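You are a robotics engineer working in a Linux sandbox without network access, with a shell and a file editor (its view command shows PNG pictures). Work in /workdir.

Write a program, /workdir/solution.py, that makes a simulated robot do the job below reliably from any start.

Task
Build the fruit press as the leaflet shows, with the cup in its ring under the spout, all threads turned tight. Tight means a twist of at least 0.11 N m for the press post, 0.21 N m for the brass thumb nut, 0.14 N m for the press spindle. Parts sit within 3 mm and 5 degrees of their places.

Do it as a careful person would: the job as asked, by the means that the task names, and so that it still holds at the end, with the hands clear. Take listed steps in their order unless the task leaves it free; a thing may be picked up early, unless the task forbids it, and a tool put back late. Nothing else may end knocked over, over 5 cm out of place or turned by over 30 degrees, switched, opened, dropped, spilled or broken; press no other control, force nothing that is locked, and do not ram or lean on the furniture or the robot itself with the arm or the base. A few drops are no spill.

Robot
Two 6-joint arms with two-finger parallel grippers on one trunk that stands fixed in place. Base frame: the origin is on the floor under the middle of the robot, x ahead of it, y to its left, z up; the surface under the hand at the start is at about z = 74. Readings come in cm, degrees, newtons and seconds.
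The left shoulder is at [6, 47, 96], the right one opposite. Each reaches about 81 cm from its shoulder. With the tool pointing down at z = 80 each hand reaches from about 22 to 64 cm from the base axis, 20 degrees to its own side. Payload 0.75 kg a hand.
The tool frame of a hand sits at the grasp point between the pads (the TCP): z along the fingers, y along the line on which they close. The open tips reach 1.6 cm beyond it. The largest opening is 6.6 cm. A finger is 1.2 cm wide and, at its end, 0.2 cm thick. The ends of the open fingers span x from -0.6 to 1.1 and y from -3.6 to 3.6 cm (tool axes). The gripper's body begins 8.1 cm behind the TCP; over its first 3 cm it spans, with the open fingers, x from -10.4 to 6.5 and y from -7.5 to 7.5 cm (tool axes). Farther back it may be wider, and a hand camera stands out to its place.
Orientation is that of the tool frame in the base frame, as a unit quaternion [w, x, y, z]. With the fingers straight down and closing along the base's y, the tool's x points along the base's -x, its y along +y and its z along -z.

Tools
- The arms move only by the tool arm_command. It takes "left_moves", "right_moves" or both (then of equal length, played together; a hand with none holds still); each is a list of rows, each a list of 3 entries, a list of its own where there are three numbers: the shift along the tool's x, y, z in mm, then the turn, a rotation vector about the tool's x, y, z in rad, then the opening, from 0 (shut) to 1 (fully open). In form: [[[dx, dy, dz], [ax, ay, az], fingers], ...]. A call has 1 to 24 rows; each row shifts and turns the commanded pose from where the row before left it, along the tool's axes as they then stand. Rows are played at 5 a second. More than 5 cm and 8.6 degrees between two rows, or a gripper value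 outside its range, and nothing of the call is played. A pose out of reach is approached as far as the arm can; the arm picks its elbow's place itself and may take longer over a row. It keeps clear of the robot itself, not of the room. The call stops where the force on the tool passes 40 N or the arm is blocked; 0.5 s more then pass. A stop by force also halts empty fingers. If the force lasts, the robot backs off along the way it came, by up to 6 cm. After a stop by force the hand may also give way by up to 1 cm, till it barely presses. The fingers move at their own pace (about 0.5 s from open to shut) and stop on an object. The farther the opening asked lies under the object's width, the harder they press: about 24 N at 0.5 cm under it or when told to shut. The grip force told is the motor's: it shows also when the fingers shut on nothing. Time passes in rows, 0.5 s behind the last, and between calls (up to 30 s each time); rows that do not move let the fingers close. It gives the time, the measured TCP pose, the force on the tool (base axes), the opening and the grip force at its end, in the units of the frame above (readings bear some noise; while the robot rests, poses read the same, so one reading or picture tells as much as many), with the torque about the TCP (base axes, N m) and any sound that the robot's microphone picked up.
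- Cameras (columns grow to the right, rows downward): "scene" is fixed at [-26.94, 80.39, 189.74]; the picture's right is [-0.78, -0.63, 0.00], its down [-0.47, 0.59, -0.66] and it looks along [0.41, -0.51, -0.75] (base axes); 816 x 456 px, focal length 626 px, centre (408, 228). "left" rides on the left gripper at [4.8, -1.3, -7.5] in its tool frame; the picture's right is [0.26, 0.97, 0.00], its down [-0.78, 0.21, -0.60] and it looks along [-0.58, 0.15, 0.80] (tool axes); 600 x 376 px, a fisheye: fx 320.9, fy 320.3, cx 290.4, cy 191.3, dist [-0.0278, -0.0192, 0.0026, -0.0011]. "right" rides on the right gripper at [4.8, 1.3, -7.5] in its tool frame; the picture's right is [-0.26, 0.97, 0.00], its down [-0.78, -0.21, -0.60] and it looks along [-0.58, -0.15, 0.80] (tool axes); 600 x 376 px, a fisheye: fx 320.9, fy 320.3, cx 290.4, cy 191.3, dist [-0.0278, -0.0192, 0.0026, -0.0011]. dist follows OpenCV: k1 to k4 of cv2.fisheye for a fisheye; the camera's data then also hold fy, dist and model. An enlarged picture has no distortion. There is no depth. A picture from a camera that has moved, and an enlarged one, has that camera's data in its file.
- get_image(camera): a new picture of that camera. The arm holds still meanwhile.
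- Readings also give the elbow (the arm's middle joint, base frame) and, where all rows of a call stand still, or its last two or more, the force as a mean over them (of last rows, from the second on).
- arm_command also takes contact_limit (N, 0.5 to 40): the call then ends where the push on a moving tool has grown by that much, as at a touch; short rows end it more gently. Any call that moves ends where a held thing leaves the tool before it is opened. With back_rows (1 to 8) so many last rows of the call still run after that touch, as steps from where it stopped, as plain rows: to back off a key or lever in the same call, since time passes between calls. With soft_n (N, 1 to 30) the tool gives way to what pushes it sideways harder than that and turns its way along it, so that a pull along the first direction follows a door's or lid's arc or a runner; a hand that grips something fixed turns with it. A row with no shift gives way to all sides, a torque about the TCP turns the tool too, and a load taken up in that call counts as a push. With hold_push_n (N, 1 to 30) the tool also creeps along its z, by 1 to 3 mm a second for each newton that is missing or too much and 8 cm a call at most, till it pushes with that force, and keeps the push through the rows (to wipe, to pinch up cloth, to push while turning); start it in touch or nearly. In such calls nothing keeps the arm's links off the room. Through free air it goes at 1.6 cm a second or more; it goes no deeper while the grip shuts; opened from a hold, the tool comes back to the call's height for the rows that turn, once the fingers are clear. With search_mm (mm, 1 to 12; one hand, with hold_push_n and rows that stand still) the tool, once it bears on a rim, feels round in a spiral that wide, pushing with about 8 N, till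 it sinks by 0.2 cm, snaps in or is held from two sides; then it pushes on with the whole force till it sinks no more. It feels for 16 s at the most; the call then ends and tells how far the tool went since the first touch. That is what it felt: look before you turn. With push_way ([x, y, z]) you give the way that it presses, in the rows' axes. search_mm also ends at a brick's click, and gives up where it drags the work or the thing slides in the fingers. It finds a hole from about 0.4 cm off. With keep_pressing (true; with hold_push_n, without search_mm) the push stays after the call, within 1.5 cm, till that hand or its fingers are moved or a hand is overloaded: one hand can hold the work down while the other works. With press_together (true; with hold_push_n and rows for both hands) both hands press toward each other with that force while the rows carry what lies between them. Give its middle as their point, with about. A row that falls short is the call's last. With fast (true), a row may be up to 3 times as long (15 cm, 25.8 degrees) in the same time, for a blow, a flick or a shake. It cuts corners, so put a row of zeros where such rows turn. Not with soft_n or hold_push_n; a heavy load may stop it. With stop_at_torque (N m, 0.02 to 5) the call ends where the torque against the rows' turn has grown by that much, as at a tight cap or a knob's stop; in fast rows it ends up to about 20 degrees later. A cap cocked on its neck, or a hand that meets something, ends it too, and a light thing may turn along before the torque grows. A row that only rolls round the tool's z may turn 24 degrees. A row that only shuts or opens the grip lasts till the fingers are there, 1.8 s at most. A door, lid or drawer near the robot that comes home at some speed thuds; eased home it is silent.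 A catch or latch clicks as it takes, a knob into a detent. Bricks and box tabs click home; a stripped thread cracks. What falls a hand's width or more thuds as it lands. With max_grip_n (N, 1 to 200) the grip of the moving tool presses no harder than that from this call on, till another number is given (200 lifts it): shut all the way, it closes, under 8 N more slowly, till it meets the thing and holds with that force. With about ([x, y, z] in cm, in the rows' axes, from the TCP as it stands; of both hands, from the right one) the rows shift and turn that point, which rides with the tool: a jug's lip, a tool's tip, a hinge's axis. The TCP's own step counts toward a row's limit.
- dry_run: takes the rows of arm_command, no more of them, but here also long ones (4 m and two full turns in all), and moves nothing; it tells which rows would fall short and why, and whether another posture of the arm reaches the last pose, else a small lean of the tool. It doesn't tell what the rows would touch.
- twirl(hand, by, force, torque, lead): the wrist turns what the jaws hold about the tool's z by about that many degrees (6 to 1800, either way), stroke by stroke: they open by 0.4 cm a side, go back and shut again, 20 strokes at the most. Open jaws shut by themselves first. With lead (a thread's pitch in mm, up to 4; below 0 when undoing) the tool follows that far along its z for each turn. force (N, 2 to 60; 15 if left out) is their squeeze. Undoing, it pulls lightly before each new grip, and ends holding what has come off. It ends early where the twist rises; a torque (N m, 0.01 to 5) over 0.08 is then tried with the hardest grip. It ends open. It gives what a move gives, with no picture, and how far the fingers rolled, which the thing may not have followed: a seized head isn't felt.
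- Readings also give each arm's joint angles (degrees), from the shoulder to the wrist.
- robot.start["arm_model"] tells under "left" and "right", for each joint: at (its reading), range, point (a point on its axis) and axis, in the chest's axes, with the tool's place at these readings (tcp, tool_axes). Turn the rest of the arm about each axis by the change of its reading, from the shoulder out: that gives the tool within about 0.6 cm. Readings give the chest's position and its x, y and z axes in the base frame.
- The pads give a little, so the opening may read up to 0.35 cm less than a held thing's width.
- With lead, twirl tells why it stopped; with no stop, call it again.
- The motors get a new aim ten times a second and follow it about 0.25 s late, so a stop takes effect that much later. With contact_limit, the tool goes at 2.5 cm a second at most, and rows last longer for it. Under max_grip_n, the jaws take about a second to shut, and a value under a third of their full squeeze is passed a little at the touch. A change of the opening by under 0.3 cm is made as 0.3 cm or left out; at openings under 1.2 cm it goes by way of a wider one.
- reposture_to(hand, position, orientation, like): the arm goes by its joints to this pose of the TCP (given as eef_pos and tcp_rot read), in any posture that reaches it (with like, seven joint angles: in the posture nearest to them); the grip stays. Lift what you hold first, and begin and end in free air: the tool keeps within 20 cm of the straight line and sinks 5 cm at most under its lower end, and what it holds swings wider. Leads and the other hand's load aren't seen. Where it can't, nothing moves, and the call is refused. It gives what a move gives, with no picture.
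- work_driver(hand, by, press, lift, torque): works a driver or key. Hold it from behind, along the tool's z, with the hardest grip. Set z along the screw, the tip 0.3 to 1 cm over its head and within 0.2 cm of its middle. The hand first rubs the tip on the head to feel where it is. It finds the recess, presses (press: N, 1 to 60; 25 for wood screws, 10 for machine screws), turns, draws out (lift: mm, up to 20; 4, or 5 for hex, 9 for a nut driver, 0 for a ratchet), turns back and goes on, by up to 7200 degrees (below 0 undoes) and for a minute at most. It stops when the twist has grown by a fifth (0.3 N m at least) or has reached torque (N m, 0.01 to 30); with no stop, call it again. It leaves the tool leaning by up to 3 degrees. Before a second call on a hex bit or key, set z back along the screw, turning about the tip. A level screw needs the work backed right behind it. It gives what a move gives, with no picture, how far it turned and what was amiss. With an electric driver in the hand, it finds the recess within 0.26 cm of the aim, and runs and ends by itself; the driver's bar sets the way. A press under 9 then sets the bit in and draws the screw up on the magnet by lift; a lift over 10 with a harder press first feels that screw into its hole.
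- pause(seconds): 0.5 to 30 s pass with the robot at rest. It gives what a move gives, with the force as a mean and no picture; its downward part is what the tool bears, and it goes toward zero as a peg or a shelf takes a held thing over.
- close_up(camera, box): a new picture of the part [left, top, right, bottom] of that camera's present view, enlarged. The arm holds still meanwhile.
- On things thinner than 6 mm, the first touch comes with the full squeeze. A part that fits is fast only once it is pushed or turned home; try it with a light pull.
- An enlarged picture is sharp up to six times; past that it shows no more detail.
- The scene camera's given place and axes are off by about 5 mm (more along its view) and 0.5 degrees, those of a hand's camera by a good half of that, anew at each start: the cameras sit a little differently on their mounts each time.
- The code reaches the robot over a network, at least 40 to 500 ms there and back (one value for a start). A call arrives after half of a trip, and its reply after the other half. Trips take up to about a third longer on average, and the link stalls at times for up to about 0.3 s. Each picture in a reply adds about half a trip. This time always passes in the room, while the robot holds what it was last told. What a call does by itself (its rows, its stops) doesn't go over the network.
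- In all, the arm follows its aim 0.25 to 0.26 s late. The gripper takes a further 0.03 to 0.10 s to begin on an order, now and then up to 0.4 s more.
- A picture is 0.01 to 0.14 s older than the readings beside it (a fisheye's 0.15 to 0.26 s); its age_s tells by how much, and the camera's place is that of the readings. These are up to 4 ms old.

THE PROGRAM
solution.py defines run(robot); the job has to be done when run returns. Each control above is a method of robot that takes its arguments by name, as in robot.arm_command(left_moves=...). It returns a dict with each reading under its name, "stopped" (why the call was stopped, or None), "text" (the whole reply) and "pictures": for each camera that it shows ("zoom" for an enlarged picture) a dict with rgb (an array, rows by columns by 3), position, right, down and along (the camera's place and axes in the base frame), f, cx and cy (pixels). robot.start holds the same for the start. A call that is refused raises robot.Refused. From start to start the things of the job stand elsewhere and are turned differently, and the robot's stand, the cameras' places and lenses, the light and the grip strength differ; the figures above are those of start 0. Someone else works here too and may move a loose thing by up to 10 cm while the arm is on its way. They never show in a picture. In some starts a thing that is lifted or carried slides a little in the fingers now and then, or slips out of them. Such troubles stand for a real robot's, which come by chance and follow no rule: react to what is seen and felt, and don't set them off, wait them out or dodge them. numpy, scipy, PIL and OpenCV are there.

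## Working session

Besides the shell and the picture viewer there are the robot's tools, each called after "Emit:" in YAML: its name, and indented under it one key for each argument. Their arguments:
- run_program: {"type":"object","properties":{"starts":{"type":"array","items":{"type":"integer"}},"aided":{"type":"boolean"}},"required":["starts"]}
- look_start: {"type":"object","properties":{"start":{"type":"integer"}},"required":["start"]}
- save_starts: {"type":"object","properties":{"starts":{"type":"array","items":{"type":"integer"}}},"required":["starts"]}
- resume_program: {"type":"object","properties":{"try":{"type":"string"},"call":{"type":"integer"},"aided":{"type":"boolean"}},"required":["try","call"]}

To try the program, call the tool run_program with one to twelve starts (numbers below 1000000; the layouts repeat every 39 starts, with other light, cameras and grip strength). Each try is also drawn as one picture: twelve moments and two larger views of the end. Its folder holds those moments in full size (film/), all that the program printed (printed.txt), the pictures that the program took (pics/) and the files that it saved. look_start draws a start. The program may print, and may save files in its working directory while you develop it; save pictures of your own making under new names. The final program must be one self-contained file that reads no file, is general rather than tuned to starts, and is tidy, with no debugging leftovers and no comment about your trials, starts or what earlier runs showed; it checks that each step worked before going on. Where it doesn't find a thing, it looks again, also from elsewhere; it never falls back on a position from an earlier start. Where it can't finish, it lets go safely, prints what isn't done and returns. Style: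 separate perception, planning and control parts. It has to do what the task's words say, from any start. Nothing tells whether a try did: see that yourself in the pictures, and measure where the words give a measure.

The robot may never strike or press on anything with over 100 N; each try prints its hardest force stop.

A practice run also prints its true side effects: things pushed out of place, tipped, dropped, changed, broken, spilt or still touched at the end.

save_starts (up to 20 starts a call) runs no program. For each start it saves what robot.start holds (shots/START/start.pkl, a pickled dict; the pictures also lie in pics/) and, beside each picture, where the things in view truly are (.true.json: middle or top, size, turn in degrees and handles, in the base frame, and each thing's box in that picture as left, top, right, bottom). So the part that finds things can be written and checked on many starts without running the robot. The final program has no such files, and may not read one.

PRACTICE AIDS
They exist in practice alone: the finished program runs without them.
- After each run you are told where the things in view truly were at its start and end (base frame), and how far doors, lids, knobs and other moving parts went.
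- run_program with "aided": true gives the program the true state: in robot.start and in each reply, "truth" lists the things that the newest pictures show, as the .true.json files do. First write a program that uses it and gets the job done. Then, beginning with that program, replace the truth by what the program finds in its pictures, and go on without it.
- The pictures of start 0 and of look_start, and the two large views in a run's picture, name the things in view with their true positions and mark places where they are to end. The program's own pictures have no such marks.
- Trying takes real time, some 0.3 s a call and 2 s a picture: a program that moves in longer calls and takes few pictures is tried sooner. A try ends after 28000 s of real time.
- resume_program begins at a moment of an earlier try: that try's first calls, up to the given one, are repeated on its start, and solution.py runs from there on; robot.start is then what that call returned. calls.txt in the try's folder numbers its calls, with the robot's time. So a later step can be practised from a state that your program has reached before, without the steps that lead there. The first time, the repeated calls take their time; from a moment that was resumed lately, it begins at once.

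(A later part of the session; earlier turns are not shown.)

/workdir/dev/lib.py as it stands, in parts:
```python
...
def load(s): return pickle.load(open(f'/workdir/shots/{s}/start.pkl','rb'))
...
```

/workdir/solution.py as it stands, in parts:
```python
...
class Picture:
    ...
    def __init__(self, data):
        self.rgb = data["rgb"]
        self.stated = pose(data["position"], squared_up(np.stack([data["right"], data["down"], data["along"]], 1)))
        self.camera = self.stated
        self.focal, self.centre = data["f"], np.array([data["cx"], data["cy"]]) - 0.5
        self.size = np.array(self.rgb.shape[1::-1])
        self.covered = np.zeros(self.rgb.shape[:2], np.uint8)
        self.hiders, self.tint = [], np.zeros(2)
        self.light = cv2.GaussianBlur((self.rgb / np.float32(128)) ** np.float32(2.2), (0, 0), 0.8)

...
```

View /tmp/sp.png

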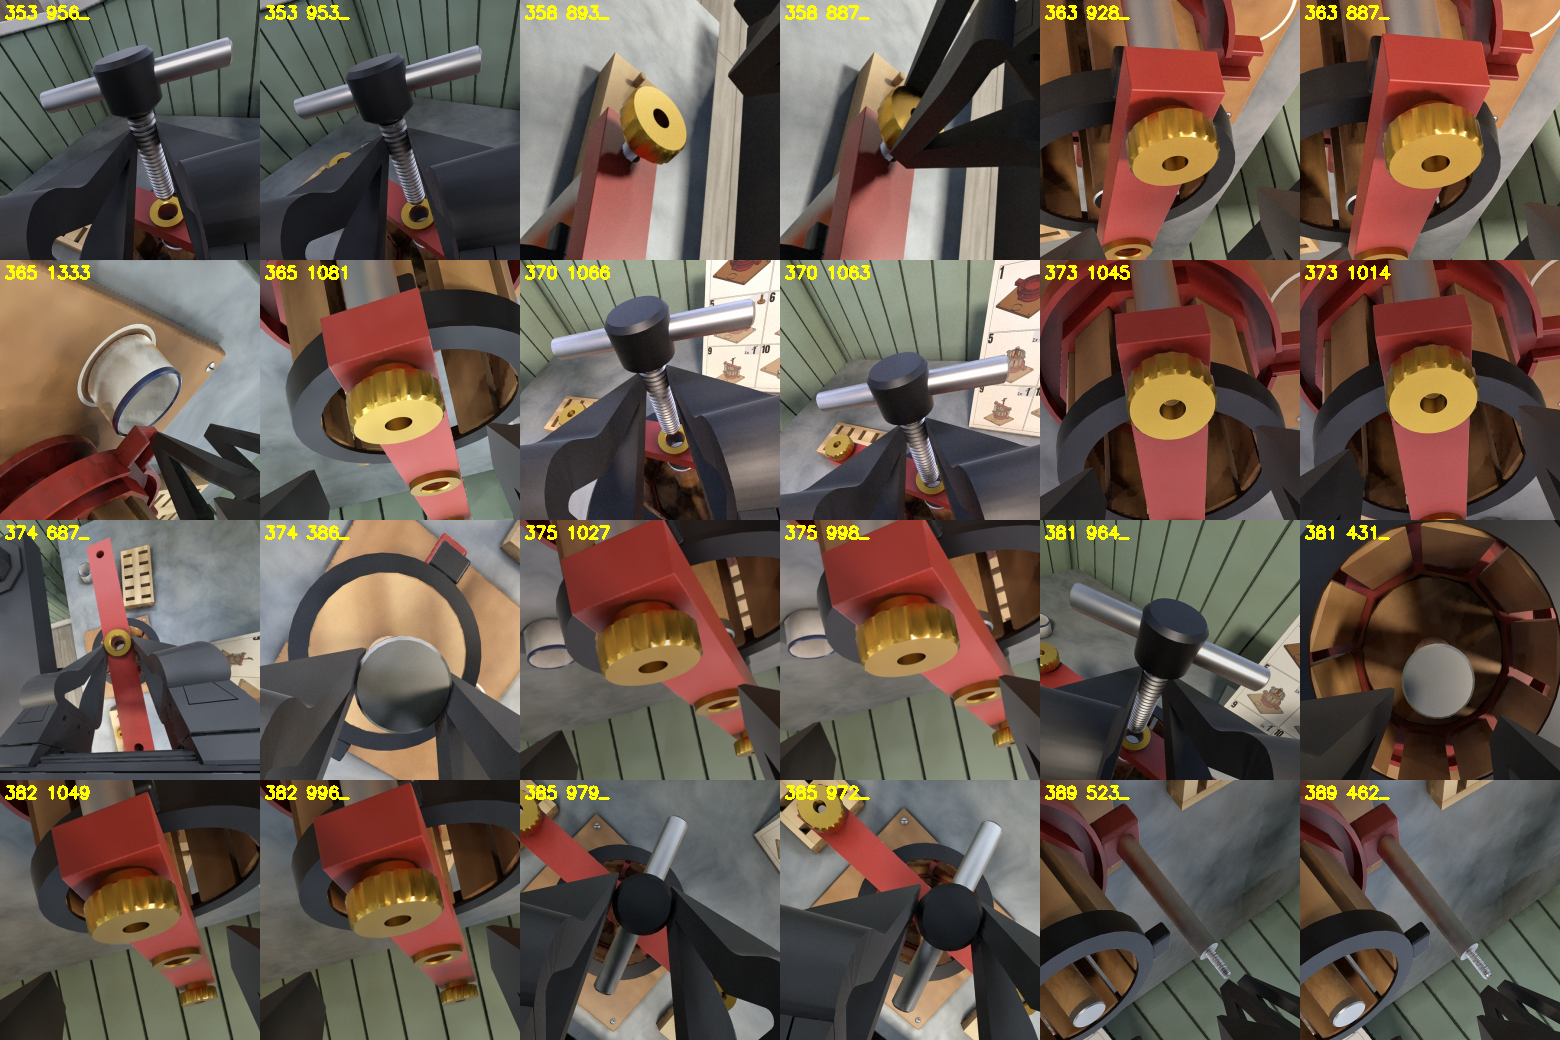

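View /tmp/cup365.png

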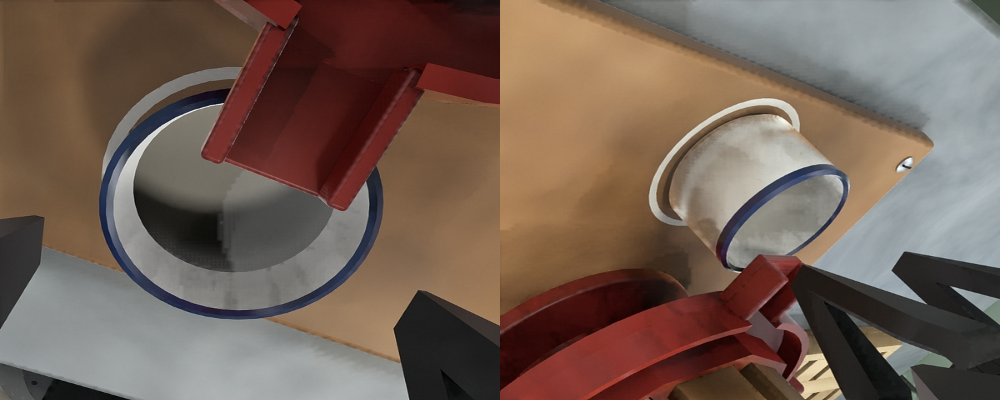

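```bash
cd /workdir; python - <<'E'
import cv2,glob,numpy as np,os,json
S=(353,358,363,365,370,373,374,375,381,382,385,389)
P=dict(zip(S,[(46,5),(41,0),(46,10),(56,5),(51,-5),(56,-5),(46,5),(56,10),(51,15),(56,10),(41,15),(56,15)]))
tiles=[]
for s in S:
    fs=sorted(glob.glob(f'runs/052_start{s}/pics/*_zoom.png'),key=lambda f:int(os.path.basename(f).split('_')[0]))
    pick=[]
    for f in fs[::-1]:
        j=json.load(open(f[:-3]+'json')); im=cv2.imread(f); h,w=im.shape[:2]
        d=np.array([*P[s],97.])-j['position']; z=d@j['along']
        u,v=j['cx']+j['f']*(d@j['right'])/z,j['cy']+j['f']*(d@j['down'])/z
        if z>0 and abs(u/w-.5)<.25 and abs(v/h-.5)<.25: pick.append(f)
        if len(pick)==2: break
    print(s,[os.path.basename(f) for f in pick],os.path.basename(fs[-1]))
    for f in (pick+pick)[:2]:
        im=cv2.imread(f); k=min(260/im.shape[1],260/im.shape[0]); im=cv2.resize(im,None,fx=k,fy=k,interpolation=cv2.INTER_AREA)
        t=np.zeros((260,260,3),np.uint8); t[:im.shape[0],:im.shape[1]]=im
        cv2.putText(t,f'{s} {os.path.basename(f)[:4]}',(4,18),0,.55,(0,255,255),2); tiles.append(t)
cv2.imwrite('/tmp/sp2.png',np.vstack([np.hstack(tiles[i:i+6]) for i in range(0,24,6)]))
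E
grep -n -A48 "def crank_home" solution.py; cmp solution.py runs/052_start353/solution.py && echo same
```

```text
353 ['1124_zoom.png', '1123_zoom.png'] 1144_zoom.png
358 ['1194_zoom.png', '1193_zoom.png'] 1217_zoom.png
363 ['1120_zoom.png', '1119_zoom.png'] 1144_zoom.png
365 ['1313_zoom.png', '1312_zoom.png'] 1333_zoom.png
370 ['1218_zoom.png', '1217_zoom.png'] 1242_zoom.png
373 ['1269_zoom.png', '1268_zoom.png'] 1290_zoom.png
374 ['1132_zoom.png', '1131_zoom.png'] 1158_zoom.png
375 ['1224_zoom.png', '1223_zoom.png'] 1245_zoom.png
381 ['1133_zoom.png', '1132_zoom.png'] 1159_zoom.png
382 ['1264_zoom.png', '1263_zoom.png'] 1285_zoom.png
385 ['1156_zoom.png', '1155_zoom.png'] 1181_zoom.png
389 ['1155_zoom.png', '1154_zoom.png'] 1200_zoom.png
2697:    def crank_home(self, part, target):
2698-        """Pushes the spindle's bar round, half a turn at a time, till the spindle bears hard on the ram."""
2699-        world, pitch = self.world, target.thread.pitch
2700-        ends = [(world.press @ seat)[:3, 3] for seat in (target.seats[0], target.home)]
2701-        cranks = [plan_crank(arm.chain, world.obstacles([part]), *ends) for arm in self.arms.values()]
2702-        if not any(cranks):
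2703-            raise Stuck(f"no hand can turn the {target.name}")
2704-        crank = max(crank for crank in cranks if crank)
2705-        arm = self.arms[crank.hand]
2706-        for _ in range(2 * target.thread.turns + 6):
2707-            arm.opening, foot = 0, part.pose[:3, 3]
2708-            start = crank.entry(arm.chain, part.pose)[0]
2709-            bar = start + (crank.first - yaw_of(part.pose) - start) % 180
2710-            self.make_room(arm, arm.chain.joints_for(crank.tools(foot, np.linspace(start, crank.span, 6))))
2711-            self.go(arm, arm.chain.joints_for(crank.HOP @ crank.tools(foot, start)), 1.0)
2712-            arm.line(crank.tools(foot, start), 0.4, free=False)
2713-            firm = self.push_round(arm, crank, foot, start, part.seat[2, 3] < target.home[2, 3] + 0.5)
2714-            reached = crank.angle_of(arm.tool, foot)
2715-            if not arm.in_step:
2716-                arm.get_in_step()
2717-            arm.line(crank.tools(foot, reached - 8), 0.35, free=False)
2718-            arm.line(crank.HOP @ crank.tools(foot, reached - 8), 0.4)
2719-            turned = max(0, reached + crank.AHEAD - bar)
2720-            world.build_in(part, part.seat @ standing(0, 0, -pitch * turned / 360, -turned), target)
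2721-            self.inspect(arm, part, IN_BUSH)
2722-            if firm and part.seat[2, 3] < target.home[2, 3] + target.thread.leeway:
2723-                arm.opening = FULL_OPENING / 2
2724-                return
2725-        raise Stuck(f"the {target.name} does not get tight")
2726-
2727-    def fetch_early(self, part, target):
2728-        """Moves a part from behind the press to the front, if the press would bar the way to it once it is built."""
2729-        world = self.world
2730-        if part in world.missing:
2731-            self.find(part, target)
2732-        if not self.holder and moved(inv(world.press) @ part.pose, part.shape.middle)[0] > 0:
2733-            self.study(part)
2734-            if barred_later(world, part, target):
2735-                self.pick_up([part], target)
2736-        if self.holder:
2737-            self.set_down(self.holder, target)
2738-
2739-    def install(self, shape, target):
2740-        """Does one step of the leaflet, or what is left of it."""
2741-        for part in self.world.missing:
2742-            self.find(part, target)
2743-        if not self.world.seated(target):
2744-            self.fit_part(shape, target)
2745-        if target.thread:
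same
```

View /tmp/sp2.png

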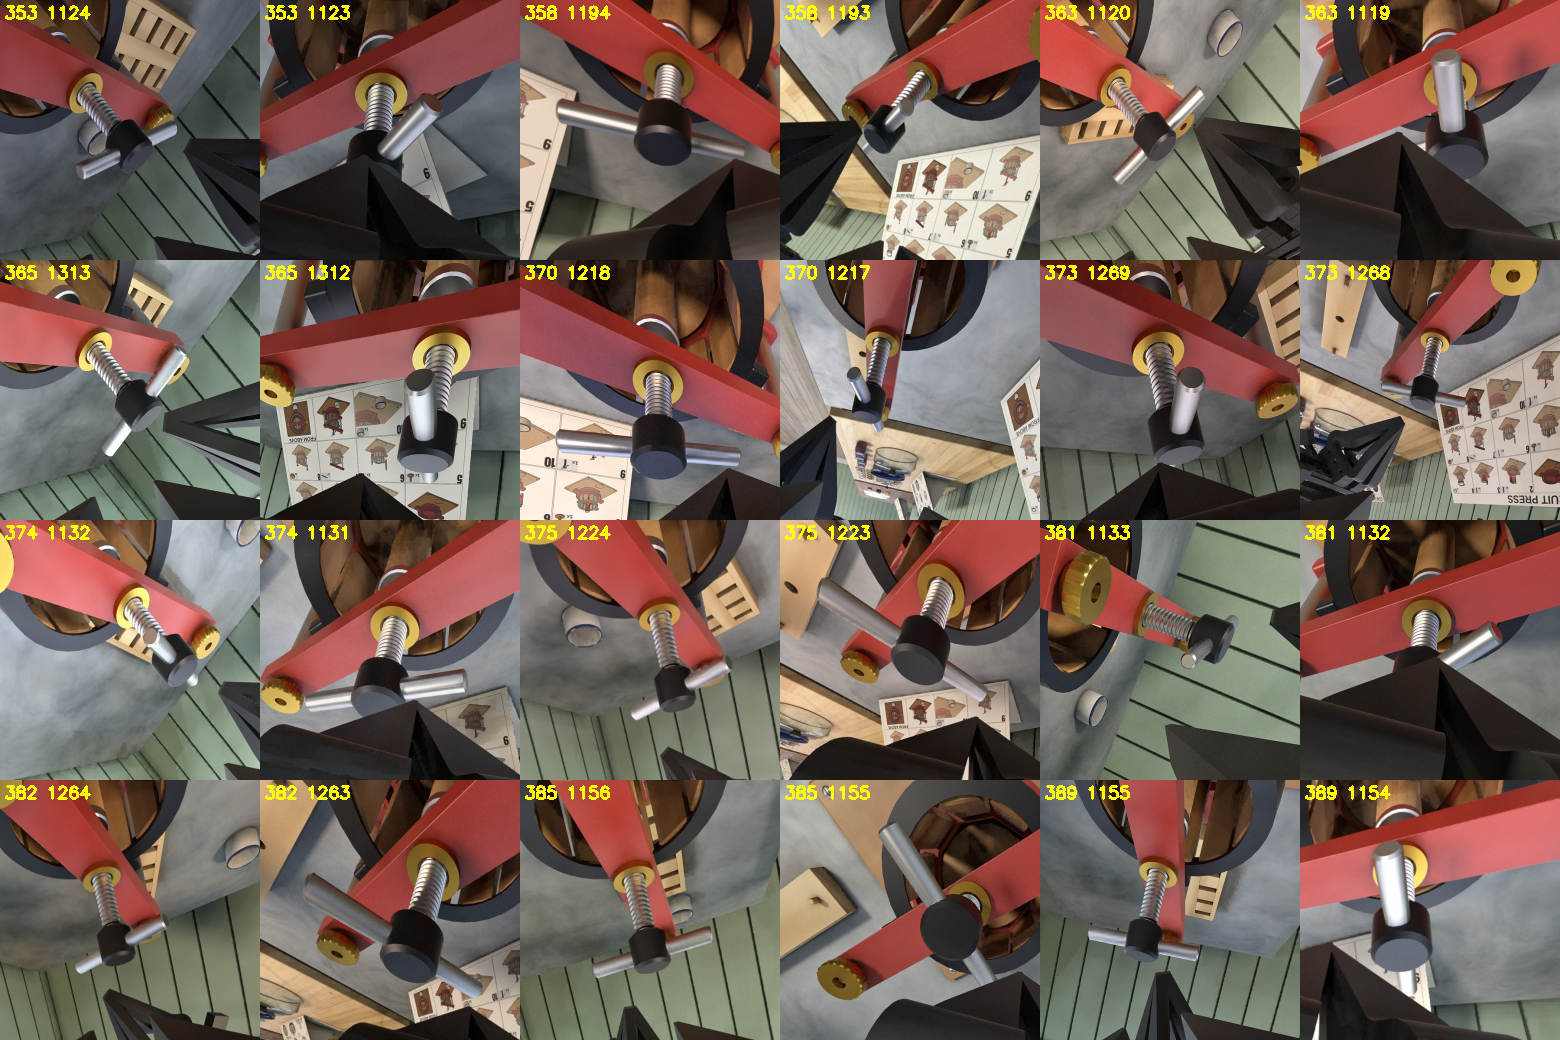

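```bash
cd /workdir; cmp solution.py runs/052_start389/solution.py && echo "identical to tested file"; grep -n -i -E "trial|debug|todo|earlier run|start [0-9]|truth|open\(|pickle|imwrite" solution.py; grep -n "^import\|^from\|print(" solution.py
```

```text
identical to tested file
5:import functools
6:import itertools
7:import math
8:from collections import namedtuple
10:import cv2
11:import numpy as np
1276:def footprint(picture, top):
1304:        area = footprint(picture, top)
2769:                print(f"Again: {trouble}.")
2791:        print(f"Not done, since {trouble}: {', '.join(target.name for _, target in steps)}.")
2795:        print(f"The hands are not clear of the work, since {trouble}.")
```

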